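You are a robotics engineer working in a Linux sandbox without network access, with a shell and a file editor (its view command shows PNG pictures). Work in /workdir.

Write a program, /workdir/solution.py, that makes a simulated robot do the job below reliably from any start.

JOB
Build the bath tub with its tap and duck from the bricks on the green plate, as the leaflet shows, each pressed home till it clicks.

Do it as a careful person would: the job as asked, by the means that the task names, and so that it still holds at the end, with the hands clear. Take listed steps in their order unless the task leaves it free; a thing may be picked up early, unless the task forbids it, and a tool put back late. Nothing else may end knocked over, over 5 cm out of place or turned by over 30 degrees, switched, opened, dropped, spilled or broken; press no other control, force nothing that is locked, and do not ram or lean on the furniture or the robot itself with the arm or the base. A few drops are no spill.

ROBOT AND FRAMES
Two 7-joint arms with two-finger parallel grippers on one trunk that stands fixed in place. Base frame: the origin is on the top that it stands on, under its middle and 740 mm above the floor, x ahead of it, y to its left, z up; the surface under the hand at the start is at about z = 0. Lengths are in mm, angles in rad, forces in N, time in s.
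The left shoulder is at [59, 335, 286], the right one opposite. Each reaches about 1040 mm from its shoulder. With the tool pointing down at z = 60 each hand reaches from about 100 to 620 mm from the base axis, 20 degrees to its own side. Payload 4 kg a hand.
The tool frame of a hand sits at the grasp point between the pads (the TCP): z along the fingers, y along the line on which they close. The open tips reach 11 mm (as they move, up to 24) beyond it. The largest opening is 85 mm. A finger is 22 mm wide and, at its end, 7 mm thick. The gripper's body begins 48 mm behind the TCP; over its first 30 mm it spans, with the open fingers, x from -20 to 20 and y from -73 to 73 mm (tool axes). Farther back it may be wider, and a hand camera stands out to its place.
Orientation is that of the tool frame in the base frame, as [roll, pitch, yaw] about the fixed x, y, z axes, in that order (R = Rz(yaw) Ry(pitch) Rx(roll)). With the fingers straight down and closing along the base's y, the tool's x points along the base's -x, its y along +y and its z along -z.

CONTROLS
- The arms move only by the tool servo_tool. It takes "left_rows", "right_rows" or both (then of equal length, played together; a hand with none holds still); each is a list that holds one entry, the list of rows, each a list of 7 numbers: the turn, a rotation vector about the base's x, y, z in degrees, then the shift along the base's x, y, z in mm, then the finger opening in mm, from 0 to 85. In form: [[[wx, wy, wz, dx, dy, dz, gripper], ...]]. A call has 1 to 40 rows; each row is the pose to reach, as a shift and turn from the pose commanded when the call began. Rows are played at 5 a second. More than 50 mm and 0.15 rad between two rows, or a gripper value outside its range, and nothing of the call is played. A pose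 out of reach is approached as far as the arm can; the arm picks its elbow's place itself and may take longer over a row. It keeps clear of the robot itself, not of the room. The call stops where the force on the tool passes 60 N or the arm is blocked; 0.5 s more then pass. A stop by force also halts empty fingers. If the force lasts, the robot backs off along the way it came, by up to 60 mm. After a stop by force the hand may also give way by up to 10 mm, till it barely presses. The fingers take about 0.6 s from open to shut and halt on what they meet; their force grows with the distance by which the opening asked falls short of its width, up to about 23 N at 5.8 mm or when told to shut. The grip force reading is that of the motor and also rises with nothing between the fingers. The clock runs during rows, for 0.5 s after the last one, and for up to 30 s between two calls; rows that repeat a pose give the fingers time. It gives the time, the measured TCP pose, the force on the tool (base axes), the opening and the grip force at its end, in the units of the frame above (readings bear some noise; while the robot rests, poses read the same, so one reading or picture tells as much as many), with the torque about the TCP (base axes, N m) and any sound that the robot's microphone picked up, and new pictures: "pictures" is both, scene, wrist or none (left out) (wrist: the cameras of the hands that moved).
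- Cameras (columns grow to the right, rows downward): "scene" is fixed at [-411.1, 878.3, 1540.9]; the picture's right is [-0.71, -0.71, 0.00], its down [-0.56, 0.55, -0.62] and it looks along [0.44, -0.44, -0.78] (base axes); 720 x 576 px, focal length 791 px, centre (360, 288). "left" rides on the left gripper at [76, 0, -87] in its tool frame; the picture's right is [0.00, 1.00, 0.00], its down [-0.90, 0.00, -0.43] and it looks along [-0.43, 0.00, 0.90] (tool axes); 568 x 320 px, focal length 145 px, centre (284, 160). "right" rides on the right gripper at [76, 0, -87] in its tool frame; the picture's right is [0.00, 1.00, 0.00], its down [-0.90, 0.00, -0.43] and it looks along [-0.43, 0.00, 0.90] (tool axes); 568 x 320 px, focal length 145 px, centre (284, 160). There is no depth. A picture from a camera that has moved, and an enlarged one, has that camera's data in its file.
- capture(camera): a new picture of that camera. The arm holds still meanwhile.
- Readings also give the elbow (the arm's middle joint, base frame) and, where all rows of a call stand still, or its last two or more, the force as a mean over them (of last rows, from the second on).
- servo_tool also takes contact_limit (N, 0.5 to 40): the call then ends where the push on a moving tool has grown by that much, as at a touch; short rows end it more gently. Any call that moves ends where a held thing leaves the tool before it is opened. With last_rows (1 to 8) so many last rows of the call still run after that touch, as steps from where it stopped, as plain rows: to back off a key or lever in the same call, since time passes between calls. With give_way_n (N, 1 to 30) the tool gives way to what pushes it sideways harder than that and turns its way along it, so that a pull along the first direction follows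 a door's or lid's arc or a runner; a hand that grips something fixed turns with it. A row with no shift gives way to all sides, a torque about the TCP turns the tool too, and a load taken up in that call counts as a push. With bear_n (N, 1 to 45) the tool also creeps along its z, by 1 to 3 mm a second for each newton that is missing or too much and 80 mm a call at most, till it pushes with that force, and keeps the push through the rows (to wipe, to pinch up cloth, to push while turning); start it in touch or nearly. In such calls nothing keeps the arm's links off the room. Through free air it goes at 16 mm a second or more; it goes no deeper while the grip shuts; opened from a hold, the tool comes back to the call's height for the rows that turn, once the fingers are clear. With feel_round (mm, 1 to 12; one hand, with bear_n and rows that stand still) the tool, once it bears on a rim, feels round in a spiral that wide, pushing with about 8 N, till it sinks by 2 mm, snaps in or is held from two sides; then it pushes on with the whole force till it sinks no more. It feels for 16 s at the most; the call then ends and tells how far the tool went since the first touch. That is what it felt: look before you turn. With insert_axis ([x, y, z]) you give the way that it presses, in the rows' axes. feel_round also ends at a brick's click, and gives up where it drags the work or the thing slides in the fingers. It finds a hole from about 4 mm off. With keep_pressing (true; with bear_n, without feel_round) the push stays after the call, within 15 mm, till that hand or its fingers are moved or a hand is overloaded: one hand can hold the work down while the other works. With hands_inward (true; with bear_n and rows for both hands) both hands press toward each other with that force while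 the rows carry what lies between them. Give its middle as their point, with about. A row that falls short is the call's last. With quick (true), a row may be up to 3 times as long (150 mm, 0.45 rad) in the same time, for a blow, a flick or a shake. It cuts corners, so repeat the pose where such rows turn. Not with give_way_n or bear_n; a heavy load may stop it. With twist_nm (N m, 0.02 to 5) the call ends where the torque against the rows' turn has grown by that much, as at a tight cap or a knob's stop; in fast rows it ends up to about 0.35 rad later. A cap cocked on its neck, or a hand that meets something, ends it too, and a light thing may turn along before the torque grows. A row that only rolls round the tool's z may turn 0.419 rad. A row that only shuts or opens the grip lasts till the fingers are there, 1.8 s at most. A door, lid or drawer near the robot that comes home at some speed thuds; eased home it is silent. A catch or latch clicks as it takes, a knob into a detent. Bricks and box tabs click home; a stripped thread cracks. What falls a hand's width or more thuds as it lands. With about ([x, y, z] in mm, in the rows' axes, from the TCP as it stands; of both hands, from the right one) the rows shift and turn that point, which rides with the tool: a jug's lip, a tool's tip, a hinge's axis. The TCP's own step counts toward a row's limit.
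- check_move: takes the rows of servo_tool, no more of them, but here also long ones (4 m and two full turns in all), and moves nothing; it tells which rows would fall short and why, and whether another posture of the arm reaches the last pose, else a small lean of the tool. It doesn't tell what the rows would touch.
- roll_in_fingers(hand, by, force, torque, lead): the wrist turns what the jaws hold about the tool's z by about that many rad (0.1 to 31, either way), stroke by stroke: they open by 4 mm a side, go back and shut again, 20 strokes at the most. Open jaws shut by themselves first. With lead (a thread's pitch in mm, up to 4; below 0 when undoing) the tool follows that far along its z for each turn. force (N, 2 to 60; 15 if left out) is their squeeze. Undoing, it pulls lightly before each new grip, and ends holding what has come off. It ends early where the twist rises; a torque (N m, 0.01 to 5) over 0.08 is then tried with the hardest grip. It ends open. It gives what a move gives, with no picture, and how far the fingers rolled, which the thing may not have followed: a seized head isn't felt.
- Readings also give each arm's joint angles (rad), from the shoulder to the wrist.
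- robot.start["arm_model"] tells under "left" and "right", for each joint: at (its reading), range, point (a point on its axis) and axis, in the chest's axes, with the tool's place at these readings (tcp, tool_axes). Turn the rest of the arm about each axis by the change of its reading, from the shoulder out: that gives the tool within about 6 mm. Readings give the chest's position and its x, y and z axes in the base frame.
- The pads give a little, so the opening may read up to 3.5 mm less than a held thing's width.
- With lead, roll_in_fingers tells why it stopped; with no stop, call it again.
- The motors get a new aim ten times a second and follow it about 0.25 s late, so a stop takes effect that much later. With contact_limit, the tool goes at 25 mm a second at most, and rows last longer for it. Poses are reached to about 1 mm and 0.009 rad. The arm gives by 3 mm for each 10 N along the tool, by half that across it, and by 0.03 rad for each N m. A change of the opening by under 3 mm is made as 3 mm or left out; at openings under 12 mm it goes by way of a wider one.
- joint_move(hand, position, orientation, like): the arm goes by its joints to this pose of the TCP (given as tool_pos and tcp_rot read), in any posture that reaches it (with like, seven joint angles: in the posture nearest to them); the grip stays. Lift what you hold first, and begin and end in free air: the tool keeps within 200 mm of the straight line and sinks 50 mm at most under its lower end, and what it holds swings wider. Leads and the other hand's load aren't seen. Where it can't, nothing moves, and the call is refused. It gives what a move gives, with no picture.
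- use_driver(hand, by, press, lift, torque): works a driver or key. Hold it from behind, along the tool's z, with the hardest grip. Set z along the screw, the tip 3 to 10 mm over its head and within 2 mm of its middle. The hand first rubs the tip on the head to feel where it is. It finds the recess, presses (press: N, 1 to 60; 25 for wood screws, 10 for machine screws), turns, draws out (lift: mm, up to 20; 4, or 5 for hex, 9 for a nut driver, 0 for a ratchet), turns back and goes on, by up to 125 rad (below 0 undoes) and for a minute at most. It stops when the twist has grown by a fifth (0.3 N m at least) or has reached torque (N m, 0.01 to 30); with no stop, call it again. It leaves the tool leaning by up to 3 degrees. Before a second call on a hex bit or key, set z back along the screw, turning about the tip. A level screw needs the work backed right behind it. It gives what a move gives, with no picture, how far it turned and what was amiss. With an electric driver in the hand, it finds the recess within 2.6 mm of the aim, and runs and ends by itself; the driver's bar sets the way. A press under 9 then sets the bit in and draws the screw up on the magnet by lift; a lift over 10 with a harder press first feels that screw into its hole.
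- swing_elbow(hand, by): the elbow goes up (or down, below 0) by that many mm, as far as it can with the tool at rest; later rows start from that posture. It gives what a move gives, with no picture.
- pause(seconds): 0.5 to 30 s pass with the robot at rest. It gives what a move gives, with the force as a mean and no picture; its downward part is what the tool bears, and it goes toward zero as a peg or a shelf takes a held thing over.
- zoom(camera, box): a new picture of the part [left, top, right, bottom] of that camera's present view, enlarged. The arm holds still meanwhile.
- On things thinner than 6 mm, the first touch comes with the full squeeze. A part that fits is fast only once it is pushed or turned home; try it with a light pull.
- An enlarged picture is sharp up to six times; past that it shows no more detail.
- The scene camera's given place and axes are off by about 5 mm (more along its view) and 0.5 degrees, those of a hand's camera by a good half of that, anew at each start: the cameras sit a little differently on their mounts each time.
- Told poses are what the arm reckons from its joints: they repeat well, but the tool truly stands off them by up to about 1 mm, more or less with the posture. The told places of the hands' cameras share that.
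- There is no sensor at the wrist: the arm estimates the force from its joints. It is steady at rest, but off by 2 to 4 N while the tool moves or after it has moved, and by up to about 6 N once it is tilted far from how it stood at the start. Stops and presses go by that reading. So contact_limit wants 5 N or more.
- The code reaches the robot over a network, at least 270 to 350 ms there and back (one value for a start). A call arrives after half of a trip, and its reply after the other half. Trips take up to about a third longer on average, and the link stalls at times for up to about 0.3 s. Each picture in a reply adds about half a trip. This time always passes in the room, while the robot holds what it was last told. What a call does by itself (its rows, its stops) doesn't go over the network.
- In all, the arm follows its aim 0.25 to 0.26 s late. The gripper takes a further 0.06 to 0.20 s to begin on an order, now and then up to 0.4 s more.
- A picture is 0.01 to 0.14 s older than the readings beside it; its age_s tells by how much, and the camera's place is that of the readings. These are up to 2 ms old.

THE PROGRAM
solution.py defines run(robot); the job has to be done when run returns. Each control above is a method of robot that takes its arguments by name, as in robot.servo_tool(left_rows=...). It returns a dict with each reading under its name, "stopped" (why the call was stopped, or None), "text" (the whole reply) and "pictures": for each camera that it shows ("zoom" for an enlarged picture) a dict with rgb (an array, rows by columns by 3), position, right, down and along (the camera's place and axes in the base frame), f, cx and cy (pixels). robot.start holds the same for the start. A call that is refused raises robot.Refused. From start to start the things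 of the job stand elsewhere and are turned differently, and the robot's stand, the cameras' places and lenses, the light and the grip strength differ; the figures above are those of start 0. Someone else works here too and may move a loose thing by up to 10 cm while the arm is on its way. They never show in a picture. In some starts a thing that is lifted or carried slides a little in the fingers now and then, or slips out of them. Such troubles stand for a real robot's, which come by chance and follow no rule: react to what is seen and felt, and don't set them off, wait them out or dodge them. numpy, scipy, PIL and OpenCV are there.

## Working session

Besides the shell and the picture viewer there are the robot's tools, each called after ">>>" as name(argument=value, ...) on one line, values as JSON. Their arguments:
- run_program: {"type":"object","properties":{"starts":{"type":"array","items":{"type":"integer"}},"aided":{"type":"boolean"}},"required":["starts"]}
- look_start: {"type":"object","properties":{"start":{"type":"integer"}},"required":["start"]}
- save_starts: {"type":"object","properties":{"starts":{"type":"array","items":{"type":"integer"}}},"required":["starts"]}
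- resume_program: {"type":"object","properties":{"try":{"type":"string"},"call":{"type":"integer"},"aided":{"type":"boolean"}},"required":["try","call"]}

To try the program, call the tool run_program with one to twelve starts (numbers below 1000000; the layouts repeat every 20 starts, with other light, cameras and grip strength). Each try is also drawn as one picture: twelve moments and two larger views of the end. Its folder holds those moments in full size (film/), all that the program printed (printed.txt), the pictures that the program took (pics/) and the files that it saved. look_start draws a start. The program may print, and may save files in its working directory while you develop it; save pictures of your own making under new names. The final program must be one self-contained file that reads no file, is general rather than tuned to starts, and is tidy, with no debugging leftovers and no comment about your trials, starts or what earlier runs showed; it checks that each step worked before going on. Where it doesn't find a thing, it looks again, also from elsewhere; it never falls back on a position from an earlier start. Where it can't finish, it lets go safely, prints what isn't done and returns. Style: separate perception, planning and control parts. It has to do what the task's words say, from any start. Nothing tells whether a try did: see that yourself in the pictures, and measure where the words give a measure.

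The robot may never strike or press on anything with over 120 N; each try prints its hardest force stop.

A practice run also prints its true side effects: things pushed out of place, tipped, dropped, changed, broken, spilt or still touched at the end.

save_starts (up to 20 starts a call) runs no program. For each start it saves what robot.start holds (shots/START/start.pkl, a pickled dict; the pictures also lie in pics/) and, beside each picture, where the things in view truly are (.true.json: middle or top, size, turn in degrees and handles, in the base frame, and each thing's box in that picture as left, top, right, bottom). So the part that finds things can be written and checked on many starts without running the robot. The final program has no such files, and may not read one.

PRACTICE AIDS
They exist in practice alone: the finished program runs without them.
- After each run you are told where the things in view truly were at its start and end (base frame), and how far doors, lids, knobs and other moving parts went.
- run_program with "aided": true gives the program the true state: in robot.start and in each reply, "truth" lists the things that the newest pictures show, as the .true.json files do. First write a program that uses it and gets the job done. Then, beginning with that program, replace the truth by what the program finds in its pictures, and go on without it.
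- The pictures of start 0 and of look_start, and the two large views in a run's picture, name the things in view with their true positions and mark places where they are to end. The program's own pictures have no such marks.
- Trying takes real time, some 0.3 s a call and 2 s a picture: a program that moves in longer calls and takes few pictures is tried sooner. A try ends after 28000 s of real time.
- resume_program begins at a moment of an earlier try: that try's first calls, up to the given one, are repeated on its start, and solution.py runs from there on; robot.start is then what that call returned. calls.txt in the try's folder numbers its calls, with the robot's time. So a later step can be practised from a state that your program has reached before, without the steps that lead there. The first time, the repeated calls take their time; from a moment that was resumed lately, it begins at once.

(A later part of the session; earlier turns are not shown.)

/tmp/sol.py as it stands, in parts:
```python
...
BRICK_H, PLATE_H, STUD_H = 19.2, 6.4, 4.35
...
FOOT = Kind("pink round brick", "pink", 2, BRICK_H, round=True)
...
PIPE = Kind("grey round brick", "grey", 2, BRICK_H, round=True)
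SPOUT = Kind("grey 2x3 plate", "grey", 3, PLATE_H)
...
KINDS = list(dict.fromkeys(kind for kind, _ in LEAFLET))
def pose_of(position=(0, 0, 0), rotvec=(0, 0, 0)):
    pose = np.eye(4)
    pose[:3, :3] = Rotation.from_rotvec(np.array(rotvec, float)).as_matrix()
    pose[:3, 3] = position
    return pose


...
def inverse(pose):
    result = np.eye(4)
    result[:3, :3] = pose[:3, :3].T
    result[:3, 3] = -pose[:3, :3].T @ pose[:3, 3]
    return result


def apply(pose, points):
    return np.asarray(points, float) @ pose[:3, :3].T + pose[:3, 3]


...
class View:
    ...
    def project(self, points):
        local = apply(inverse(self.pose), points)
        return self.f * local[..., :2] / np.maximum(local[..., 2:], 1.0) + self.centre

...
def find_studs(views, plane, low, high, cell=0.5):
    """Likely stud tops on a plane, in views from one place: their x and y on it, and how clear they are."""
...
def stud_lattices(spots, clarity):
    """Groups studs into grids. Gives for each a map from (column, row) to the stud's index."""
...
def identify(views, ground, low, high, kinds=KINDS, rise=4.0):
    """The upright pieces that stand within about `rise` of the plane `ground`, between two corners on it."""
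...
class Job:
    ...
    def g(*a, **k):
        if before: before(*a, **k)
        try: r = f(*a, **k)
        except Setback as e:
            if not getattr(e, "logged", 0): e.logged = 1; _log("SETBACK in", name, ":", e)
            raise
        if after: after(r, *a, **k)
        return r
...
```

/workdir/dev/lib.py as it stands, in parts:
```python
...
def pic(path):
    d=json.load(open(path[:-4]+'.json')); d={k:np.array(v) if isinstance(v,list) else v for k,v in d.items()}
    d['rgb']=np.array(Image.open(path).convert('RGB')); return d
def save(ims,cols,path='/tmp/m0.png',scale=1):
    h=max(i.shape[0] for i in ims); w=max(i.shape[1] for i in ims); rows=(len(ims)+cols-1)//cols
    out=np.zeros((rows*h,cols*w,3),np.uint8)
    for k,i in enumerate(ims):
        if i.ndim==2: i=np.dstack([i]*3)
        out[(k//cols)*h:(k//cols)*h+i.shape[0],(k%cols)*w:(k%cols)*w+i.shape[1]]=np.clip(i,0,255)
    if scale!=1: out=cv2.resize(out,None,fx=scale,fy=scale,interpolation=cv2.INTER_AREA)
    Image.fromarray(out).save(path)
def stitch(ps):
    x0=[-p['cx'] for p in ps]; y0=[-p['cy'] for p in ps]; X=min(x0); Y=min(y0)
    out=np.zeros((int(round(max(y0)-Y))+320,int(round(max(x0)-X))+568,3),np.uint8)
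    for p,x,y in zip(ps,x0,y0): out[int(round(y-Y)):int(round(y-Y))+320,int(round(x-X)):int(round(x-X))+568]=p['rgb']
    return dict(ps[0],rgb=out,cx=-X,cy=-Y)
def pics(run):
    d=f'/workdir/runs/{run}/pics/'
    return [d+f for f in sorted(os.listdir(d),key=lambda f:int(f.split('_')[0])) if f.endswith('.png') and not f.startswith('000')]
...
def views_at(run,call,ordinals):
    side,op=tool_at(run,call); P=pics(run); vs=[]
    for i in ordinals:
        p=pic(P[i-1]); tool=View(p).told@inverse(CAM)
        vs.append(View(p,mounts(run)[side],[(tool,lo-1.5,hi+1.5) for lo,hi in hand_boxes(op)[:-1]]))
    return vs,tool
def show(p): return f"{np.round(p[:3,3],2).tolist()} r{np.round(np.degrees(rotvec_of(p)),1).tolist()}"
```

```bash
cd /workdir && for s in 104:55:80 114:77:82 103:339:344 103:55:60 108:351:356 117:394:399; do IFS=: read a b c <<< $s; echo == $a; awk -F'[][ ]' -v b=$b -v c=$c '$2>=b && $2<=c' runs/014_start$a/log.txt | grep -v '     - [^p]' | cut -c1-200 | tail -12; done; cat > /tmp/t1.py <<'E'
exec(open('/workdir/dev/lib.py').read())
ims=[]
for run,call in (('104',59),('114',81),('103',343),('103',59),('108',355),('117',398)):
    run='014_start'+run
    n=[int(re.match(r'\[\d+ \d+s p(\d+)',l).group(1)) for l in open(f'/workdir/runs/{run}/log.txt') if l.startswith(f'[{call} ')][0]
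    P=pics(run); ims.append(stitch([pic(P[n-2]),pic(P[n-1])])['rgb']); print(run,n)
save(ims,3,scale=0.8)
E
python /tmp/t1.py
```

```text
== 104
[61 126s p34]   . r 14r [38.8, 290.8, 13.6] -> [288.6, -269.4, 343.9] yaw0.1 t0.3 F[ 1.1 -1.4 -0.3] o85.0 g0.2   [-1.0, -0.3, -0.9, 1.9, -0.3, 1.5, 0.2]
[75 126s p48] SURVEY work [338.9, 51.7, 5.1] yaw139.6 t0.2 board [[493.0, 357.0], [494.0, -359.0], [228.0, -359.0], [227.0, 357.0]] missing []
[75 126s p48]      - pink round brick [219.1, -178.8, 4.8] yaw13.4 t13.9 0.74
[75 126s p48]      - pink round brick [278.7, 423.4, 0.0] yaw164.8 t0.0 0.83
[75 126s p48] ===== 0 pink round brick
[75 126s p48] approach
[75 126s p48] plan left pink round brick at [219.1, -178.8, 4.8] yaw13.4 t13.9 s0.74 direct=True open46 tool [211.9, -176.6, 35.1] yaw-78.1 t13.9
[76 141s p48]   . r 14r [-38.8, -290.8, -13.9] -> [250.4, -560.6, 329.9] yaw-48.5 t0.2 F[ 2.   0.3 -1.3] o85.0 g0.0   [-1.4, -0.0, -0.5, 1.8, -0.0, 1.4, 0.0]
[77 147s p48]   . l 23r [-82.9, -444.1, -259.6] -> [205.8, -174.3, 83.9] yaw-78.2 t13.9 F[0.2 0.1 1.7] o46.0 g0.1   [1.2, 0.7, -0.3, 1.7, 0.6, 0.8, -0.6]
[79 147s p50] SETBACK in approach : the pink round brick is not where it was
[79 147s p50] take_stock
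[80 153s p50]   . l 23r [83.2, 444.3, 260.1] -> [289.9, 270.1, 344.8] yaw-0.2 t0.4 F[0.7 0.5 0.5] o85.0 g0.1   [0.2, -0.2, -0.0, 1.9, -0.0, 1.4, -0.2]
== 114
[78 141s p40]   work [400.1, -3.8, 5.7] yaw7.2 t0.1 moved [-0.14, -0.83, -0.23] r[-0.13, 0.14, -0.05] 0.85/0.74 n698
[78 141s p40]   piece [-0.09, 0.27, -0.45] r[0.04, -0.0, -0.1] 0.86/0.81 n168 w[ 0.02 -0.04 -0.03]
[78 141s p40] built 1
[78 141s p40] ===== 1 pink round brick
[78 141s p40] approach
[78 141s p40] plan left pink round brick at [220.9, -101.8, 5.7] yaw18.6 t15.6 s0.68 direct=True open46 tool [213.1, -98.7, 35.8] yaw-73.5 t15.6
[79 145s p40]   . l 9r [-146.8, -87.7, -7.4] -> [206.5, -95.3, 85.4] yaw-73.3 t15.5 F[ 1.9  2.1 -1.3] o46.4 g0.0   
[81 145s p42] SETBACK in approach : the pink round brick is not where it was
[81 145s p42] take_stock
[82 151s p42]   . l 21r [82.5, 365.3, 258.6] -> [289.6, 269.7, 343.6] yaw-0.2 t0.2 F[ 1.4  0.6 -1.2] o85.0 g0.0   [0.8, -0.2, 0.4, 1.9, 0.1, 1.4, -0.4]
== 103
[339 526s p152]   . l 22r [-73.2, 471.9, 160.2] -> [250.5, 559.9, 329.5] yaw48.4 t0.1 F[-0.6  1.5  0.7] o46.2 g0.1   [-0.1, -0.1, 0.7, 1.8, 0.0, 1.4, 0.0]
[340 535s p152]   . r 40r [-47.0, 823.9, -248.2] -> [202.5, 263.4, 81.0] yaw-46.1 t6.3 F[ 2.2 -0.2  0.8] o45.6 g0.1   [1.1, 1.0, -0.6, 1.2, 0.7, 1.2, -2.6]
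[341 536s p152]   . r 2r [0.2, 0.8, -2.8] -> [202.6, 264.1, 78.5] yaw-46.1 t7.0 F[ 0.2 -1.5  0.6] o45.6 g0.1   
[343 536s p154] SETBACK in approach : the grey 2x3 plate is not where it was
[343 536s p154] take_stock
[344 544s p154]   . r 28r [86.4, -534.1, 265.5] -> [289.1, -269.8, 344.4] yaw0.1 t0.1 F[ 2.3  1.6 -0.4] o85.0 g0.0   [-1.3, 0.5, -2.1, 1.9, 0.4, 1.5, -0.9]
== 103
[55 92s p32] SURVEY work [321.6, 24.3, 5.2] yaw-90.6 t0.3 board [[226.0, 359.0], [494.0, 359.0], [493.0, -359.0], [225.0, -359.0]] missing []
[55 92s p32]      - pink round brick [270.0, -157.0, 6.0] yaw-82.8 t0.0 0.80
[55 92s p32]      - pink round brick [350.9, 414.0, 0.0] yaw-122.5 t0.0 0.84
[55 92s p32] ===== 0 pink round brick
[55 92s p32] approach
[55 92s p32] plan left pink round brick at [350.9, 414.0, 0.0] yaw-122.5 t0.0 s0.84 direct=True open46 tool [350.9, 414.0, 31.2] yaw-32.5 t0.0
[56 107s p32]   . r 14r [-39.1, -290.2, -14.3] -> [250.6, -560.1, 330.1] yaw-48.8 t0.4 F[2.8 0.8 0.1] o85.0 g0.1   [-1.8, -0.0, -0.9, 1.8, -0.0, 1.4, 0.1]
[57 112s p32]   . l 15r [62.2, 143.5, -262.3] -> [350.5, 413.8, 81.1] yaw-32.7 t0.2 F[-0.1  0.2  0.8] o45.9 g0.0   [-0.1, 0.4, 0.2, 2.3, -0.2, 0.5, 1.0]
[59 112s p34] SETBACK in approach : the pink round brick is not where it was
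[59 112s p34] take_stock
[60 116s p34]   . l 15r [-61.5, -143.8, 262.9] -> [289.7, 270.3, 344.7] yaw0.1 t0.2 F[0.4 0.5 0.1] o84.7 g0.1   [0.3, -0.2, 0.0, 1.9, 0.0, 1.4, -0.3]
== 108
[351 562s p142]   work [368.3, -11.9, 5.8] yaw-43.7 t0.1 moved [0.72, -0.07, -0.24] r[-0.05, -0.02, -0.01] 0.83/0.76 n857
[351 562s p142]   piece [-0.53, -0.28, -0.65] r[0.01, -0.01, 0.14] 0.81/0.52 n170 w[ 0.   -0.05 -0.  ]
[351 562s p142] built 9
[351 562s p142] ===== 9 grey round brick
[351 562s p142] approach
[351 562s p142] plan right grey round brick at [296.9, -357.5, 6.8] yaw-147.2 t16.6 s0.69 direct=True open46 tool [297.6, -369.4, 35.9] yaw-54.8 t16.6
[352 569s p142]   . l 25r [-71.2, 527.6, 178.6] -> [250.2, 559.2, 329.7] yaw48.4 t0.2 F[-0.2 -0.9 -0.5] o46.1 g0.1   [-0.4, -0.0, 0.4, 1.8, 0.0, 1.4, 0.0]
[353 573s p142]   . r 15r [46.5, 183.7, -245.6] -> [296.4, -375.6, 85.2] yaw-54.9 t16.6 F[2.5 1.8 0.5] o45.6 g0.1   [-2.9, -0.7, -1.9, 2.4, -1.0, 1.1, 0.8]
[355 573s p144] SETBACK in approach : the grey round brick is not where it was
[355 573s p144] take_stock
[356 578s p144]   . r 14r [-7.4, 105.6, 258.8] -> [289.1, -269.9, 343.8] yaw-0.3 t0.1 F[0.9 1.  1.4] o85.0 g0.1   [-1.4, -0.5, -0.9, 1.9, -0.4, 1.6, 0.5]
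== 117
[394 618s p174]   work [360.4, 9.3, 6.2] yaw-166.2 t0.1 moved [1.09, 0.19, -0.02] r[-0.03, -0.05, 0.17] 0.82/0.77 n1116
[394 618s p174]   piece [-0.18, -0.01, 0.23] r[0.01, -0.02, 0.13] 0.90/0.68 n254 w[-0.03 -0.   -0.01]
[394 618s p174] built 11
[394 618s p174] ===== 11 yellow 2x3 brick
[394 618s p174] approach
[394 618s p174] plan left yellow 2x3 brick at [320.0, 416.1, 0.0] yaw112.2 t0.0 s0.77 direct=True open46 tool [320.0, 416.1, 31.2] yaw112.2 t0.0
[395 626s p174]   . r 28r [-172.9, -584.2, 147.6] -> [249.5, -559.4, 329.7] yaw-48.9 t0.4 F[-0.2 -0.9 -1.1] o45.9 g0.0   [-0.9, -0.0, -0.0, 1.8, 0.0, 1.4, 0.0]
[396 630s p174]   . l 15r [70.0, -143.9, -249.2] -> [319.1, 416.0, 81.1] yaw111.9 t0.1 F[ 0.2 -1.5  0. ] o45.6 g0.1   [-0.2, 0.4, 0.2, 2.4, -0.2, 0.4, -1.4]
[398 630s p176] SETBACK in approach : the yellow 2x3 brick is not where it was
[398 630s p176] take_stock
[399 636s p176]   . l 21r [-30.1, -146.0, 262.9] -> [289.6, 269.8, 344.4] yaw0.3 t0.3 F[-0.4  0.2 -0.9] o85.0 g0.0   [0.2, -0.2, -0.0, 1.9, -0.0, 1.4, -0.2]
014_start104 34
014_start114 42
014_start103 154
014_start103 34
014_start108 144
014_start117 176
```

View /tmp/m0.png

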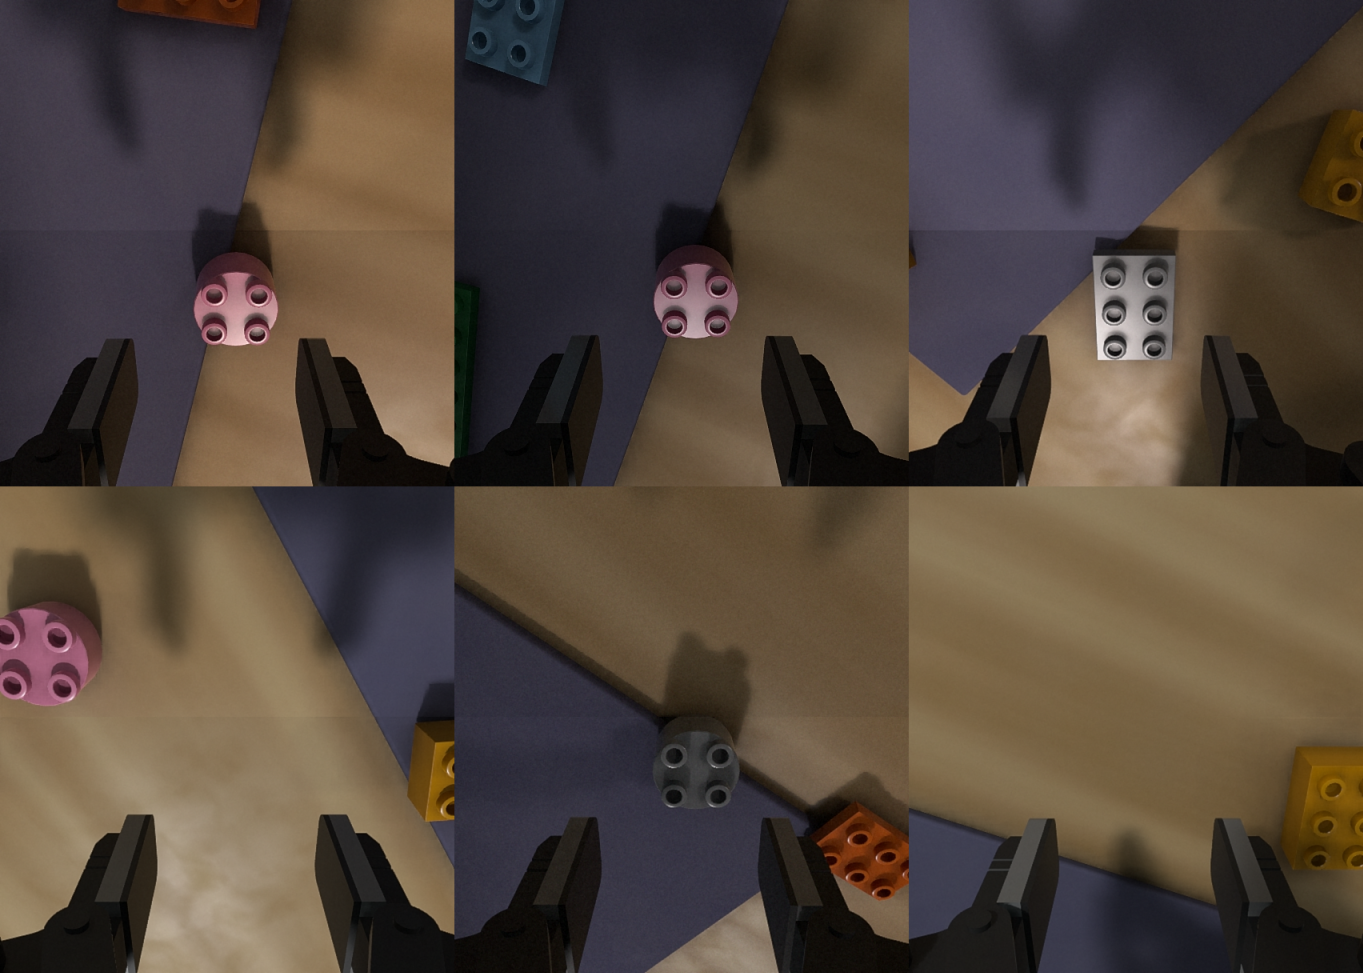

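```bash
cd /workdir && cat > /tmp/t1.py <<'E'
exec(open('/workdir/dev/lib.py').read())
ims=[]
for run,call,n,kind in (('104',59,34,FOOT),('114',81,42,FOOT),('103',343,154,SPOUT),('108',355,144,PIPE)):
    run='014_start'+run
    vs,tool=views_at(run,call,(n-1,n))
    l=[l for l in open(f'/workdir/runs/{run}/log.txt') if '] plan ' in l and int(l[1:].split()[0])<call][-1]
    m=re.search(r'at (\[.*?\]) yaw(\S+)',l); g=pose_of(eval(m.group(1)),(0,0,math.radians(float(m.group(2)))))
    plane=g@pose_of((0,0,np.mean([k.height for k in KINDS])+STUD_H))
    sp,cl=find_studs(vs,plane,np.full(2,-50.),np.full(2,50.)); print(run,np.column_stack([sp,cl]).round(2)[:8].tolist(),stud_lattices(sp,cl))
    _f=fit_edges
    def fit_edges(v,p,pose,*a):
        r=_f(v,p,pose,*a); print('  ',p[0][0].name,show(inverse(g)@pose),'->',show(inverse(g)@r.pose),f'{r.studs:.2f} {r.outline:.2f} {r.samples}'); return r
    print(identify(vs,g,np.full(2,-50.),np.full(2,50.)))
    fit_edges=_f
    c=vs[1].project(apply(g,[0,0,kind.height+3])).astype(int)
    ims.append(cv2.resize(vs[1].rgb[max(0,c[1]-75):c[1]+75,c[0]-75:c[0]+75]*1.5,None,fx=3,fy=3,interpolation=cv2.INTER_CUBIC))
save(ims,2)
E
python /tmp/t1.py
```

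```text
014_start104 [[4.33, -1.31, 0.6], [4.29, 14.17, 0.58], [-12.55, -2.5, 0.49], [-13.26, 6.34, 0.42], [6.19, 8.08, 0.41], [-12.11, 12.57, 0.4], [-3.88, -20.99, 0.35], [25.79, -15.1, 0.32]] [{(0, 0): np.int64(0), (1, 0): np.int64(1), (0, 1): np.int64(2), (1, 1): np.int64(5)}]
[]
014_start114 [[-13.21, -4.59, 0.47], [-13.78, 4.01, 0.43], [3.47, 11.55, 0.42], [3.69, -3.43, 0.4], [2.41, 5.38, 0.38], [-12.79, 10.04, 0.34], [34.58, -33.89, 0.33], [-7.67, -22.41, 0.33]] []
[]
014_start103 [[-18.89, 9.48, 0.43], [-3.78, 9.77, 0.42], [10.26, 9.8, 0.41], [3.7, 11.17, 0.41], [-10.45, 11.16, 0.4], [-2.5, -5.95, 0.39], [4.68, -4.17, 0.38], [-9.54, -4.25, 0.38]] []
[]
014_start108 [[12.45, -2.85, 0.74], [-3.75, 13.16, 0.73], [12.25, 15.25, 0.73], [-3.94, -5.64, 0.64], [21.92, 7.8, 0.37], [-32.71, 21.47, 0.34], [-15.27, -42.02, 0.34], [10.54, 4.39, 0.33]] [{(0, 0): np.int64(0), (1, 0): np.int64(2), (0, 1): np.int64(3), (1, 1): np.int64(1)}]
   white 2x2 brick [1.7, 4.71, 0.17] r[0.0, 12.6, 91.7] -> [-0.82, 0.36, -2.5] r[0.5, 19.7, 89.5] 0.87 0.22 177
   grey round brick [1.7, 4.71, 0.17] r[0.0, 12.6, 91.7] -> [-0.72, -0.06, -2.76] r[-0.2, 19.7, 89.6] 0.87 0.70 167
   grey 2x3 plate [2.83, -8.34, 7.99] r[-6.0, 18.7, 91.9] -> [2.21, -5.09, 11.17] r[-0.1, 20.0, 89.5] 0.58 0.16 256
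   grey 2x3 plate [1.95, 10.17, 7.27] r[-1.6, 19.0, 90.3] -> [1.76, 10.78, 7.91] r[0.3, 19.6, 89.6] 0.57 0.21 254
   grey 2x3 plate [10.16, 3.5, 8.62] r[-18.5, -18.4, -177.7] -> [9.81, 2.89, 7.93] r[-19.8, -19.2, -177.6] 0.60 0.12 263
   grey 2x3 plate [-6.02, -2.44, 5.81] r[-13.8, -27.6, -174.7] -> [-5.88, 2.91, 11.21] r[-20.2, -19.7, -177.5] 0.59 0.19 271
[Piece(kind=Kind(name='grey round brick', colour='grey', cols=2, height=19.2, rows=2, round=True), pose=array([[ 5.54768657e-01,  8.29801624e-01, -6.05062106e-02,
         2.97469899e+02],
       [-8.03181741e-01,  5.15156064e-01, -2.99187768e-01,
        -3.57063900e+02],
       [-2.17096355e-01,  2.14577480e-01,  9.52273951e-01,
         4.03757921e+00],
       [ 0.00000000e+00,  0.00000000e+00,  0.00000000e+00,
         1.00000000e+00]]), score=0.7834147016569486)]
```

View /tmp/m0.png

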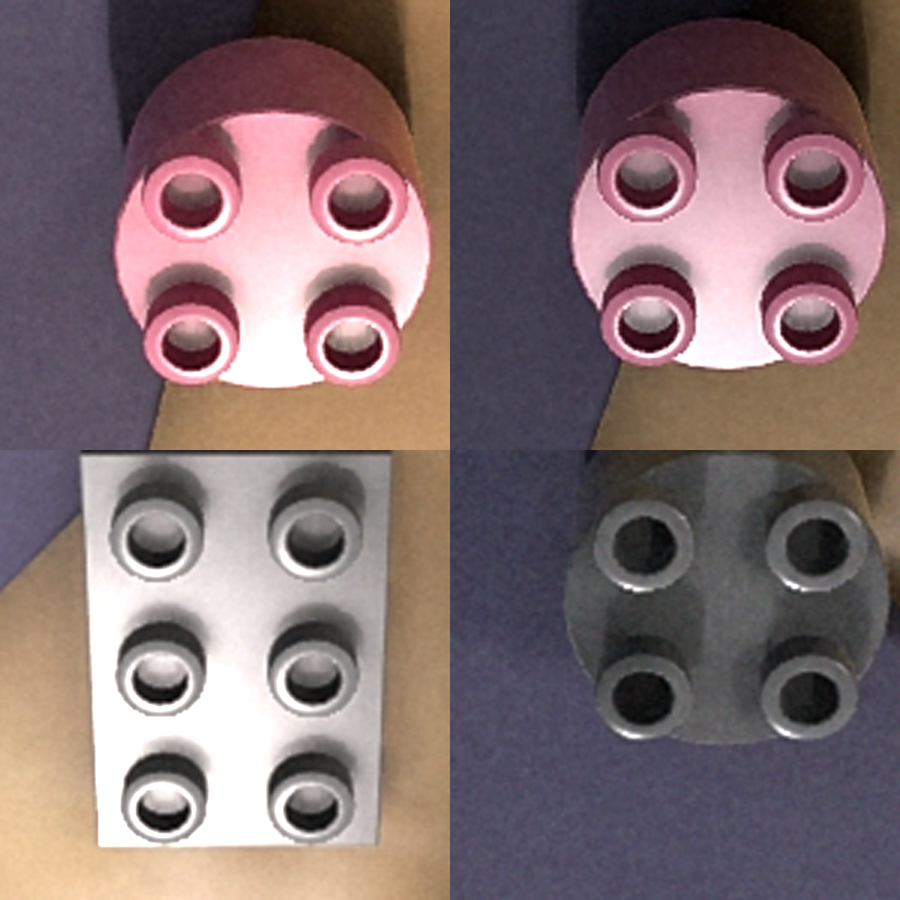

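```bash
cd /workdir && awk -F'[][ ]' '$2>=56 && $2<=176' runs/014_start105/log.txt | grep -v '     - [^p]' | cut -c1-260 | head -120
```

```text
[56 112s p32]   . r 14r [-39.1, -290.3, -14.1] -> [250.4, -560.3, 330.3] yaw-48.9 t0.1 F[ 1.   1.1 -1. ] o84.7 g0.1   [-1.0, -0.0, -0.1, 1.8, 0.0, 1.4, 0.0]
[57 116s p32]   . l 18r [31.6, 281.4, -262.5] -> [320.5, 550.7, 81.1] yaw8.4 t0.1 F[ 0.6  2.3 -0.3] o46.2 g0.1   [1.5, -1.2, 1.6, 2.2, 1.2, 1.3, -0.7]
[59 116s p34] plan left pink round brick at [319.3, 551.2, -0.4] yaw7.8 t0.0 s0.76 direct=True open46 tool [319.3, 551.2, 30.8] yaw7.8 t0.0
[59 116s p34] pick
[60 120s p34]   . l 3r [-1.2, 0.5, -26.3] -> [319.5, 552.1, 54.8] yaw7.9 t0.2 F[ 2.3  0.6 -0.1] o46.2 g0.0   
[61 122s p34]   . l 6r [-0.2, -0.9, -24.0] -> [319.6, 550.5, 31.0] yaw7.4 t0.2 F[0.6 1.3 0.8] o46.2 g0.0   
[62 124s p34]   . l 2r [0.0, 0.0, 0.0] -> [319.4, 550.7, 31.2] yaw7.4 t0.1 F[ 0.2  0.9 -0.1] o31.4 g23.1   
[63 126s p34]   . l 4r [-0.1, 0.5, 23.6] -> [318.8, 551.2, 54.6] yaw7.8 t0.1 F[ 0.3  2.1 -1.3] o31.4 g23.6   
[63 126s p34] place
[64 131s p34]   . l 23r [56.9, -451.4, 13.2] -> [375.8, 100.2, 67.5] yaw-75.2 t0.4 F[0.7 1.9 0.6] o31.4 g23.1   [2.9, -1.2, 1.6, 2.1, 1.3, 1.4, -0.5]
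[66 131s p36]   piece [0.02, 0.67, -0.65] r[-0.02, 0.0, 0.61] 0.60/0.60 n149 w[-0.02 -0.   -0.01]
[66 131s p36]   work [329.8, 87.8, 5.8] yaw-165.2 t0.0 moved [-0.76, -0.1, -0.15] r[0.1, 0.14, 0.02] 0.81/0.67 n546
[66 131s p36]   sight: piece in target [0.56, 0.62, 23.46] r[0.27, -0.18, 0.6] tips in piece [-0.03 -0.67  8.65]
[67 134s p36]   . l 5r [0.3, 0.6, -14.6] -> [376.2, 101.0, 52.9] yaw-75.7 t0.3 F[2.3 1.1 1. ] o31.4 g23.8   
[68 136s p36]   . l 3r [-0.1, -0.2, -3.0] -> [375.9, 100.7, 50.4] yaw-75.7 t0.3 F[3.  1.9 1.4] o31.4 g23.4   
[70 136s p38]   piece [-0.07, -0.28, 0.01] r[-0.03, 0.01, -0.06] 0.64/0.70 n148 w[-0.02  0.   -0.01]
[70 136s p38]   work [329.9, 88.1, 5.7] yaw-165.2 t0.1 moved [-0.16, -0.27, -0.04] r[-0.06, 0.09, -0.06] 0.81/0.60 n377
[70 136s p38]   sight: piece in target [0.12, -0.0, 6.33] r[0.13, 0.27, 0.09] tips in piece [ 0.04 -0.39  8.65]
[70 136s p38] press 24.0
[71 139s p38]   . l 6r [0.0, 0.0, -6.0] -> [376.4, 100.1, 46.8] yaw-75.7 t0.3 F[1.9 2.8 6.7] o31.4 g23.9   
[72 141s p38]   . l 5r [0.0, 0.0, -4.7] -> [376.3, 100.0, 43.6] yaw-75.7 t0.3 F[ 1.3  2.4 10.8] o31.4 g23.4  click 
[73 142s p38]   . l 4r [0.0, 0.0, 3.9] -> [375.9, 100.0, 43.6] yaw-75.7 t0.3 F[1.7 0.7 0.9] o31.4 g23.8   
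[74 144s p38]   . l 2r [0.0, 0.0, 0.0] -> [376.0, 100.1, 43.6] yaw-75.7 t0.3 F[1.9 0.6 0.7] o45.5 g0.0   
[75 146s p38]   . l 5r [0.0, 0.0, 50.0] -> [376.1, 100.0, 93.8] yaw-75.7 t0.3 F[ 1.8  3.5 -1.7] o45.5 g0.0   
[75 146s p38] secure; clicks 1
[77 146s p40]   work [330.2, 87.0, 5.8] yaw-165.2 t0.1 moved [0.04, 1.14, 0.06] r[0.04, -0.02, 0.02] 0.78/0.69 n690
[77 146s p40]   piece [0.02, -0.34, -0.38] r[-0.04, -0.0, 0.32] 0.82/0.79 n170 w[-0.03  0.    0.  ]
[77 146s p40] built 1
[77 146s p40] ===== 1 pink round brick
[77 146s p40] approach
[77 146s p40] plan left pink round brick at [199.6, -26.3, -0.0] yaw77.3 t0.0 s0.64 direct=True open46 tool [199.6, -26.3, 31.2] yaw-102.7 t0.0
[78 149s p40]   . l 11r [-176.5, -126.3, -12.6] -> [337.7, 58.8, 91.0] yaw-82.9 t0.3 F[ 0.4  2.3 -0.9] o45.5 g0.0   
[78 149s p40] SETBACK in approach : the left arm did not get to its goal
[78 149s p40] take_stock
[79 153s p40]   . l 17r [-48.7, 211.2, 253.0] -> [289.2, 269.2, 344.0] yaw0.0 t0.3 F[ 1.2  0.6 -0.7] o85.0 g0.0   [2.0, -0.7, 0.9, 1.9, 0.5, 1.7, -1.2]
[80 157s p40]   . r 14r [38.6, 290.3, 13.7] -> [288.5, -270.0, 344.0] yaw-0.0 t0.3 F[ 0.1 -1.1 -0.9] o84.7 g0.0   [-0.6, -0.2, -0.6, 1.9, -0.1, 1.4, -0.0]
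[94 157s p54] SURVEY work [329.5, 86.6, 5.9] yaw-165.1 t0.1 board [[227.0, 459.0], [496.0, 458.0], [494.0, -261.0], [225.0, -261.0]] missing []
[94 157s p54]      - pink round brick [199.4, -26.2, 0.0] yaw-13.4 t0.0 0.66
[94 157s p54] ===== 1 pink round brick
[94 157s p54] approach
[94 157s p54] plan left pink round brick at [199.4, -26.2, 0.0] yaw-13.4 t0.0 s0.66 direct=True open46 tool [199.4, -26.2, 31.2] yaw-13.4 t0.0
[95 173s p54]   . r 14r [-38.5, -290.0, -14.0] -> [250.2, -560.0, 329.6] yaw-48.4 t0.4 F[0.9 0.8 0.4] o84.7 g0.1   [-0.9, -0.0, -0.1, 1.8, 0.0, 1.4, 0.0]
[96 180s p54]   . l 19r [-89.8, -295.4, -262.8] -> [199.4, -25.8, 80.9] yaw-13.3 t0.2 F[ 0.7  2.5 -1.7] o46.2 g0.1   [1.5, 0.5, 0.5, 2.1, -0.4, 0.6, -0.6]
[98 180s p56] plan left pink round brick at [200.7, -25.6, -0.7] yaw-103.2 t0.0 s0.74 direct=True open46 tool [200.7, -25.6, 30.6] yaw-13.2 t0.0
[98 180s p56] pick
[99 184s p56]   . l 3r [1.3, 0.2, -26.3] -> [200.7, -25.6, 54.5] yaw-13.3 t0.2 F[-0.2  0.2 -0.9] o46.2 g0.1   
[100 186s p56]   . l 6r [0.0, 0.0, -23.9] -> [200.4, -25.2, 31.1] yaw-13.2 t0.3 F[-1.1  1.7 -0.2] o46.2 g0.3   
[101 187s p56]   . l 2r [0.0, 0.0, 0.0] -> [200.6, -25.4, 31.4] yaw-13.2 t0.5 F[-1.   1.8 -0.8] o31.4 g23.5   
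[102 189s p56]   . l 4r [0.1, -0.2, 23.2] -> [200.6, -25.9, 54.2] yaw-13.3 t0.1 F[ 0.6  1.6 -2.8] o31.4 g24.3   
[102 189s p56] place
[103 193s p56]   . l 15r [82.6, 100.2, 33.0] -> [283.1, 74.7, 87.5] yaw-74.8 t0.4 F[-0.7 -0.6 -0.3] o31.4 g23.4   [1.0, 0.4, 0.1, 2.2, -0.1, 0.5, 0.6]
[105 193s p58]   piece [-0.15, 0.78, -0.64] r[-0.01, 0.02, 0.74] 0.65/0.63 n148 w[ 0.02 -0.03 -0.01]
[105 193s p58]   work [330.6, 86.8, 5.8] yaw-165.1 t0.1 moved [-1.09, 0.08, -0.15] r[-0.03, 0.04, 0.04] 0.79/0.75 n652
[105 193s p58]   sight: piece in target [1.02, 0.39, 43.39] r[0.32, -0.1, 1.02] tips in piece [ 0.14 -0.78  8.64]
[106 196s p58]   . l 9r [0.8, 0.5, -34.5] -> [283.9, 75.3, 62.8] yaw-75.8 t0.4 F[0.8 3.3 1. ] o0.0 g19.3 stopped in row 7 (left hand): the held thing left the tool; the commanded pose is now the measured one  
[106 196s p58] SETBACK in place : the pink round brick slipped out of the fingers
[106 196s p58] take_stock
[107 201s p58]   . l 17r [5.1, 194.7, 281.2] -> [288.6, 270.0, 344.3] yaw0.3 t0.3 F[ 0.7  1.9 -2.1] o84.7 g0.1   [0.8, -0.2, 0.4, 1.9, 0.1, 1.4, -0.4]
[108 204s p58]   . r 14r [38.8, 290.0, 14.4] -> [289.5, -270.2, 344.5] yaw0.0 t0.2 F[-0.8 -0.7 -1. ] o84.7 g0.0   [-0.5, -0.2, -0.6, 1.9, -0.1, 1.4, -0.1]
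[122 204s p72] SURVEY work [330.0, 86.1, 5.8] yaw-165.0 t0.1 board [[227.0, 459.0], [497.0, 458.0], [494.0, -261.0], [225.0, -260.0]] missing []
[122 204s p72]      - pink round brick [283.0, 82.1, 6.0] yaw-164.5 t0.0 0.78
[122 204s p72] ===== 1 pink round brick
[122 204s p72] approach
[122 204s p72] plan left pink round brick at [283.0, 82.1, 6.0] yaw-164.5 t0.0 s0.78 direct=True open46 tool [283.0, 82.1, 40.2] yaw15.5 t0.0
[123 221s p72]   . r 14r [-39.5, -289.8, -14.5] -> [249.5, -559.8, 329.3] yaw-48.4 t0.2 F[ 0.1  0.5 -0.1] o84.7 g0.1   [-0.9, -0.0, -0.0, 1.8, -0.0, 1.4, 0.0]
[124 225s p72]   . l 16r [-5.6, -187.9, -254.1] -> [282.6, 82.1, 89.6] yaw15.0 t0.2 F[ 2.3  3.3 -1.5] o45.9 g0.0   [1.0, 0.4, 0.2, 2.2, -0.2, 0.5, -0.9]
[126 225s p74] plan None
[126 225s p74] SETBACK in approach : no pink round brick is to be had
[126 225s p74] take_stock
[127 231s p74]   . l 16r [6.4, 187.9, 254.4] -> [289.5, 270.3, 344.2] yaw0.3 t0.4 F[ 0.5  0.4 -0.3] o84.7 g0.2   [0.8, -0.2, 0.4, 1.9, 0.1, 1.4, -0.4]
[128 234s p74]   . r 14r [39.5, 289.8, 14.7] -> [288.9, -270.0, 344.2] yaw-0.4 t0.2 F[-0.5  1.3  0.2] o84.7 g0.0   [-0.5, -0.2, -0.6, 1.9, -0.1, 1.4, -0.1]
[142 234s p88] SURVEY work [329.8, 86.3, 5.7] yaw-165.0 t0.0 board [[227.0, 459.0], [496.0, 458.0], [494.0, -261.0], [225.0, -260.0]] missing []
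[142 234s p88]      - pink round brick [283.1, 73.3, 14.1] yaw-165.1 t0.0 0.74
[142 234s p88] ===== 1 pink round brick
[142 234s p88] approach
[142 234s p88] plan left pink round brick at [283.1, 73.3, 14.1] yaw-165.1 t0.0 s0.74 direct=True open46 tool [283.1, 73.3, 45.4] yaw14.9 t0.0
[143 251s p88]   . r 14r [-38.9, -290.0, -14.2] -> [250.1, -560.0, 329.9] yaw-48.6 t0.4 F[ 0.2  0.7 -1.3] o84.7 g0.2   [-0.9, -0.0, -0.0, 1.8, 0.0, 1.4, 0.0]
[144 255s p88]   . l 16r [-6.4, -197.0, -248.8] -> [282.9, 73.0, 95.7] yaw14.8 t0.2 F[ 3.   1.8 -0.6] o45.9 g0.1   [1.0, 0.4, 0.2, 2.2, -0.2, 0.6, -1.0]
[146 255s p90] plan None
[146 255s p90] SETBACK in approach : no pink round brick is to be had
[146 255s p90] take_stock
[147 261s p90]   . l 16r [6.1, 197.0, 248.3] -> [289.3, 269.9, 343.7] yaw0.2 t0.3 F[ 1.1  1.8 -1.7] o84.7 g0.1   [0.7, -0.2, 0.4, 1.9, 0.1, 1.4, -0.4]
[148 264s p90]   . r 14r [38.9, 290.0, 14.1] -> [288.8, -269.8, 343.9] yaw0.1 t0.2 F[ 0.1  0.3 -0.3] o84.7 g0.1   [-0.5, -0.2, -0.5, 1.9, -0.1, 1.4, -0.1]
[162 264s p104] SURVEY work [329.5, 86.0, 5.8] yaw-165.0 t0.1 board [[226.0, 458.0], [495.0, 458.0], [494.0, -261.0], [225.0, -261.0]] missing []
[162 264s p104]      - pink round brick [283.3, 82.2, 6.0] yaw-165.0 t0.0 0.77
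[162 264s p104] ===== 1 pink round brick
[162 264s p104] approach
[162 264s p104] plan left pink round brick at [283.3, 82.2, 6.0] yaw-165.0 t0.0 s0.77 direct=True open46 tool [283.3, 82.2, 40.2] yaw15.0 t0.0
[163 281s p104]   . r 14r [-38.8, -290.2, -13.9] -> [250.4, -559.7, 329.9] yaw-48.7 t0.3 F[ 0.1  2.  -0.8] o84.7 g0.1   [-0.9, -0.0, 0.0, 1.8, 0.0, 1.4, 0.0]
[164 286s p104]   . l 16r [-6.0, -187.7, -253.5] -> [283.1, 82.6, 90.0] yaw14.9 t0.4 F[ 1.9  0.6 -1. ] o45.9 g0.0   [1.0, 0.4, 0.2, 2.2, -0.2, 0.5, -0.9]
[166 286s p106] plan left pink round brick at [284.0, 73.6, 14.6] yaw15.1 t3.2 s0.78 direct=True open46 tool [285.5, 72.8, 45.8] yaw15.1 t3.2
[166 286s p106] pick
[167 289s p106]   . l 3r [3.6, -10.5, -20.2] -> [286.5, 71.6, 69.4] yaw14.8 t3.1 F[0.1 1.2 1.5] o45.9 g0.1   
[168 291s p106]   . l 6r [-1.0, 1.2, -23.6] -> [286.4, 72.6, 46.3] yaw15.4 t3.6 F[-0.1  2.7  0.2] o45.9 g0.1   
[169 293s p106]   . l 2r [0.0, 0.0, 0.0] -> [286.1, 72.5, 46.3] yaw15.3 t3.4 F[0.4 1.3 0.4] o31.4 g23.9   
[170 294s p106]   . l 4r [0.6, -0.4, 23.5] -> [286.5, 72.7, 69.7] yaw15.3 t3.3 F[ 0.4  1.8 -3.8] o31.4 g23.7   
[170 294s p106] place
[171 299s p106]   . l 19r [-3.3, 0.9, 17.3] -> [283.2, 73.2, 87.5] yaw-75.1 t0.5 F[ 0.2  1.4 -2. ] o31.4 g24.1   [0.6, 0.5, -0.3, 2.2, 0.2, 0.5, 0.2]
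[173 299s p108]   piece [-0.1, -0.24, -1.04] r[-0.01, -0.01, -0.03] 0.74/0.70 n148 w[ 0.01 -0.02 -0.02]
[173 299s p108]   work None 0.04/0.10 n660
[173 299s p108] SETBACK in sight : the base plate is not where it was
[173 299s p108] take_stock
[173 299s p108] set_down
[173 299s p108] set down at [290.0, -20.0, 6.0] yaw-165.1 t0.0
[174 303s p108]   . l 7r [6.8, -93.5, 0.8] -> [290.0, -20.5, 87.7] yaw-75.1 t0.2 F[ 1.8  2.6 -3.1] o31.4 g23.9   
[176 303s p110]   piece [0.04, 0.0, 0.36] r[0.0, -0.01, 0.04] 0.72/0.63 n148 w[ 0.02 -0.01 -0.02]
```

View /workdir/runs/014_start105/film.png

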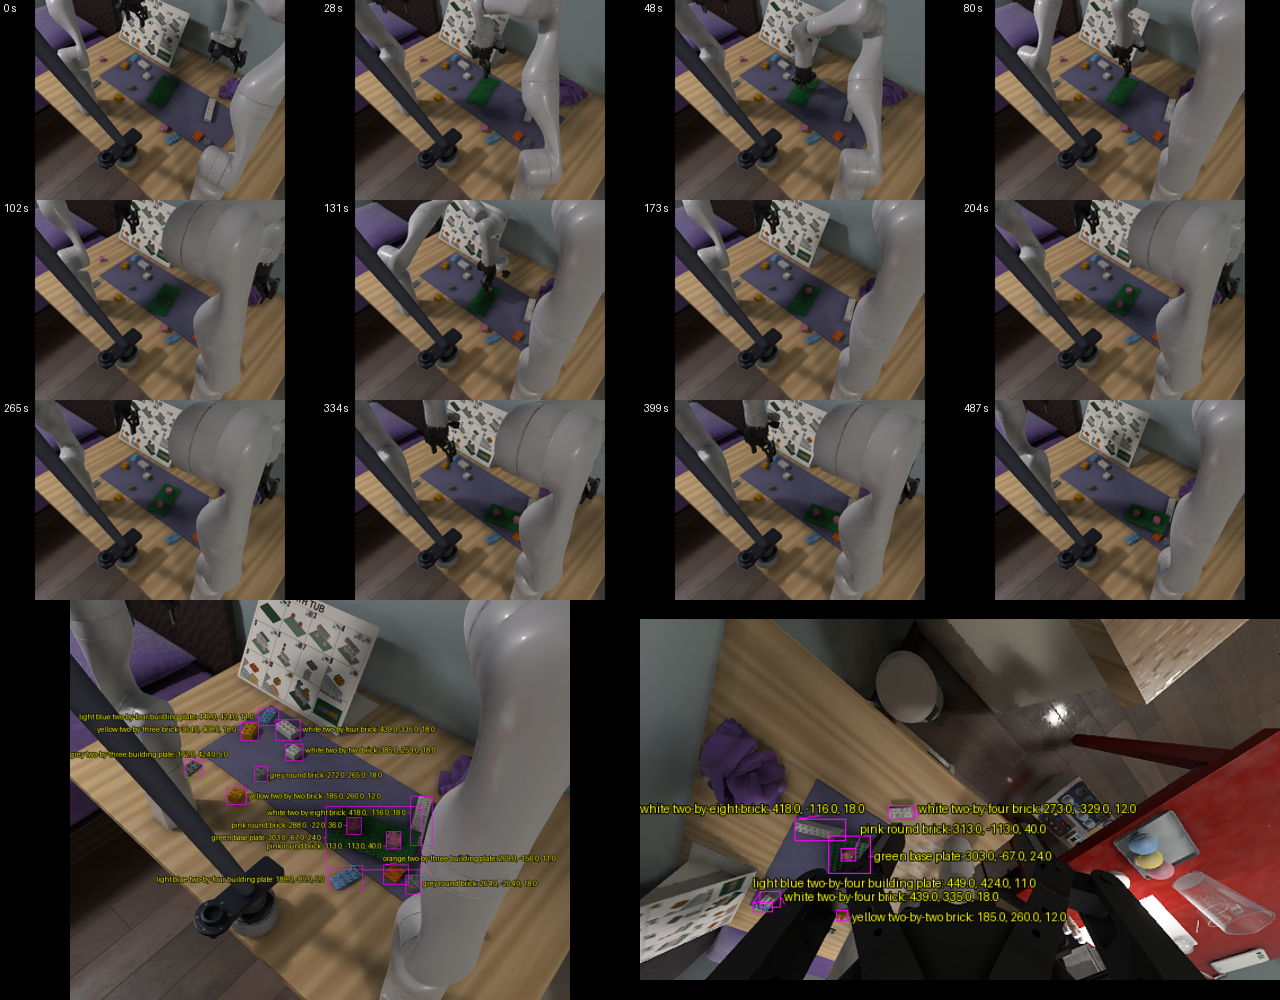

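```bash
cd /workdir && awk -F'[][ ]' '$2>=338 && $2<=371' runs/014_start111/log.txt | cut -c1-200 | head -56; grep -h "slipped" -B2 runs/014_start112/log.txt | cut -c1-250
```

```text
[338 525s p144]   . r 16r [147.3, -272.6, 103.0] -> [394.3, 31.7, 156.6] yaw31.0 t0.1 F[-0.3  1.  -1.3] o31.6 g20.5   [0.3, 0.8, -0.9, 1.6, 0.7, 1.2, -0.8]
[340 525s p146]   piece [0.36, -0.56, -0.36] r[-0.0, -0.03, 0.23] 0.72/0.75 n217 w[-0.01 -0.03 -0.01]
[340 525s p146]   work [337.2, 1.1, 6.0] yaw-149.3 t0.3 moved [1.07, -1.39, -0.15] r[-0.14, -0.18, 0.04] 0.80/0.76 n521
[340 525s p146]   sight: piece in target [-0.11, 1.82, 23.43] r[0.34, 0.21, 0.5] tips in piece [-8.36  0.6   1.67]
[341 528s p146]   . r 5r [-0.9, 1.4, -14.6] -> [393.3, 33.8, 142.4] yaw30.3 t0.2 F[ 0.1 -0.9 -1. ] o31.6 g20.9   
[342 530s p146]   . r 3r [0.1, -0.7, -3.4] -> [392.6, 32.7, 138.8] yaw30.3 t0.2 F[ 0.4 -0.3 -0.6] o31.6 g20.7   
[344 530s p148]   piece [0.16, 0.4, 0.23] r[0.0, -0.02, -0.06] 0.75/0.75 n214 w[-0.01 -0.01 -0.02]
[344 530s p148]   work [337.2, 1.0, 6.2] yaw-149.3 t0.3 moved [0.09, 0.03, 0.19] r[-0.02, 0.27, -0.01] 0.83/0.81 n499
[344 530s p148]   sight: piece in target [0.46, 0.25, 5.43] r[0.06, -0.31, -0.23] tips in piece [-8.52  0.19  1.44]
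[345 532s p148]   . r 3r [0.1, 0.4, 0.5] -> [392.8, 32.8, 139.5] yaw30.8 t0.4 F[ 0.5 -0.2 -0.7] o31.6 g21.1   
[347 532s p150]   piece [0.0, -0.05, -0.21] r[-0.0, -0.02, -0.05] 0.73/0.73 n214 w[-0.01 -0.01 -0.01]
[347 532s p150]   work [337.2, 1.2, 6.0] yaw-149.3 t0.4 moved [-0.1, -0.12, -0.22] r[-0.03, 0.06, -0.0] 0.82/0.78 n487
[347 532s p150]   sight: piece in target [0.0, 0.4, 6.01] r[0.21, 0.13, 0.25] tips in piece [-8.52  0.23  1.66]
[348 535s p150]   . r 3r [-0.1, 0.3, -0.2] -> [393.5, 33.4, 139.5] yaw30.3 t0.7 F[ 0.2 -0.9 -0.1] o31.6 g20.4   
[350 535s p152]   piece [0.04, 0.01, -0.23] r[0.0, -0.02, 0.01] 0.75/0.74 n214 w[-0.01 -0.02 -0.02]
[350 535s p152]   work [337.2, 1.1, 5.9] yaw-149.3 t0.4 moved [0.06, 0.09, -0.06] r[-0.04, -0.04, -0.01] 0.83/0.76 n492
[350 535s p152]   sight: piece in target [-0.67, -0.27, 5.93] r[-0.38, -0.25, -0.25] tips in piece [-8.56  0.21  1.9 ]
[351 538s p152]   . r 3r [-0.6, -0.5, -0.0] -> [392.6, 32.7, 139.6] yaw30.8 t0.4 F[0.  0.3 0.1] o31.6 g20.9   
[353 538s p154]   piece [0.13, 0.04, 0.01] r[-0.0, -0.02, -0.01] 0.74/0.74 n214 w[-0.   -0.02 -0.02]
[353 538s p154]   work [337.3, 1.2, 6.0] yaw-149.3 t0.3 moved [-0.19, -0.01, 0.09] r[0.06, 0.04, 0.04] 0.83/0.80 n491
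[353 538s p154]   sight: piece in target [0.53, 0.43, 5.86] r[0.18, 0.09, 0.21] tips in piece [-8.69  0.17  1.88]
[354 540s p154]   . r 3r [0.3, 0.6, -0.0] -> [392.9, 33.4, 138.9] yaw30.8 t0.4 F[ 0.5 -0.2 -0.3] o31.6 g20.6   
[356 540s p156]   piece [-0.2, -0.1, 0.37] r[0.0, -0.03, -0.05] 0.73/0.78 n213 w[ 0.   -0.02 -0.01]
[356 540s p156]   work [337.3, 1.1, 6.3] yaw-149.3 t0.3 moved [0.09, 0.06, 0.28] r[0.0, -0.14, -0.04] 0.84/0.70 n478
[356 540s p156]   sight: piece in target [-0.11, -0.22, 5.38] r[0.18, 0.2, 0.2] tips in piece [-8.49  0.27  1.52]
[356 540s p156] press 24.0
[357 543s p156]   . r 6r [0.0, 0.0, -6.0] -> [393.1, 33.9, 136.9] yaw30.8 t0.3 F[-0.7 -1.9  8.1] o31.6 g20.6   
[358 545s p156]   . r 5r [0.0, 0.0, -3.9] -> [393.2, 34.1, 136.5] yaw30.8 t0.6 F[ 0.  -2.8 13.3] o31.6 g20.7   
[359 547s p156]   . r 4r [0.0, 0.0, -2.6] -> [393.3, 34.2, 136.2] yaw30.4 t0.6 F[-0.6 -3.9 17.3] o31.6 g20.4   
[360 548s p156]   . r 3r [0.0, 0.0, -2.0] -> [393.5, 34.2, 136.0] yaw30.4 t0.6 F[-1.5 -3.3 20.3] o31.6 g20.8   
[361 550s p156]   . r 3r [0.0, 0.0, -2.0] -> [393.9, 34.4, 133.8] yaw30.4 t0.7 F[-1.  -2.3 20.4] o31.6 g21.2   
[362 551s p156]   . r 3r [0.0, 0.0, -2.0] -> [394.0, 35.0, 131.9] yaw30.4 t0.7 F[-0.1 -1.6 20.4] o31.6 g20.8   
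[363 552s p156]   . r 3r [0.0, 0.0, -2.0] -> [394.2, 35.0, 130.8] yaw30.3 t0.8 F[-0.3 -2.2 22.1] o31.6 g20.3   
[364 554s p156]   . r 3r [0.0, 0.0, -2.0] -> [394.3, 35.0, 130.4] yaw30.3 t0.8 F[-0.9 -2.9 25.3] o31.6 g20.4   
[365 556s p156]   . r 4r [0.0, 0.0, 14.0] -> [392.7, 33.2, 130.9] yaw30.3 t0.2 F[ 0.  -0.8  0.1] o31.6 g20.7   
[367 556s p158]   piece [0.91, -0.3, 5.9] r[-1.24, -2.31, -0.27] 0.75/0.63 n210 w[-0.01 -0.02 -0.02]
[367 556s p158]   work [335.7, 0.2, 6.1] yaw-149.4 t0.1 moved [1.79, -0.02, -0.12] r[0.36, -0.03, -0.04] 0.85/0.79 n381
[367 556s p158]   sight: piece in target [-0.55, 0.1, 3.46] r[-1.54, -2.37, -0.53] tips in piece [-9.57  0.61 -3.98]
[368 558s p158]   . r 2r [0.0, 0.0, 4.0] -> [392.8, 33.5, 135.3] yaw30.3 t0.3 F[ 0.3  0.2 -0.9] o31.6 g20.7   
[370 558s p160]   piece [0.17, 0.13, -0.37] r[0.0, -0.0, 0.05] 0.75/0.76 n211 w[-0.01 -0.02 -0.02]
[370 558s p160]   work [336.0, 0.4, 6.0] yaw-149.3 t0.4 moved [-0.29, -0.06, -0.19] r[0.25, 0.13, 0.04] 0.85/0.82 n389
[370 558s p160]   sight: piece in target [-0.6, 0.59, 7.54] r[-1.79, -2.39, -0.52] tips in piece [-9.74  0.49 -3.61]
[371 561s p160]   . r 3r [0.0, 0.0, 24.3] -> [392.6, 33.2, 159.6] yaw30.3 t0.3 F[-0.1 -0.5 -1.9] o31.6 g21.1   
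[371 561s p160] set_down
[371 561s p160] set down at False
[371 561s p160] SETBACK in set_down : there is no free spot for the grey 2x3 plate
[371 561s p160] take_stock
[371 561s p160] set_down
[371 561s p160] set down at False
[371 561s p160] SETBACK in set_down : there is no free spot for the grey 2x3 plate
[371 561s p160] take_stock
[371 561s p160] set_down
[371 561s p160] set down at False
[371 561s p160] SETBACK in set_down : there is no free spot for the grey 2x3 plate
[371 561s p160] take_stock
[371 561s p160] set_down
[260 413s p124] place
[261 416s p124]   . l 14r [4.1, -234.3, 65.5] -> [337.5, 99.8, 120.0] yaw-32.9 t0.3 F[0.6 0.1 0.1] o0.0 g16.3 stopped in row 10 (left hand): the held thing left the tool; the commanded pose is now the measured one  [0.7, 0.4, -0.0, 2.1, 0.0, 0.7, -0.
[261 416s p124] SETBACK in place : the white 2x4 brick slipped out of the fingers
--
[615 950s p296] place
[616 952s p296]   . l 14r [65.1, -224.1, 102.4] -> [409.3, 133.1, 116.4] yaw-1.2 t0.2 F[ 0.8  1.3 -1.1] o0.0 g12.2 stopped in row 7 (left hand): the held thing left the tool; the commanded pose is now the measured one  [0.8, 0.5, 0.4, 2.0, -0.3, 0.7,
[616 952s p296] SETBACK in place : the grey 2x3 plate slipped out of the fingers
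```

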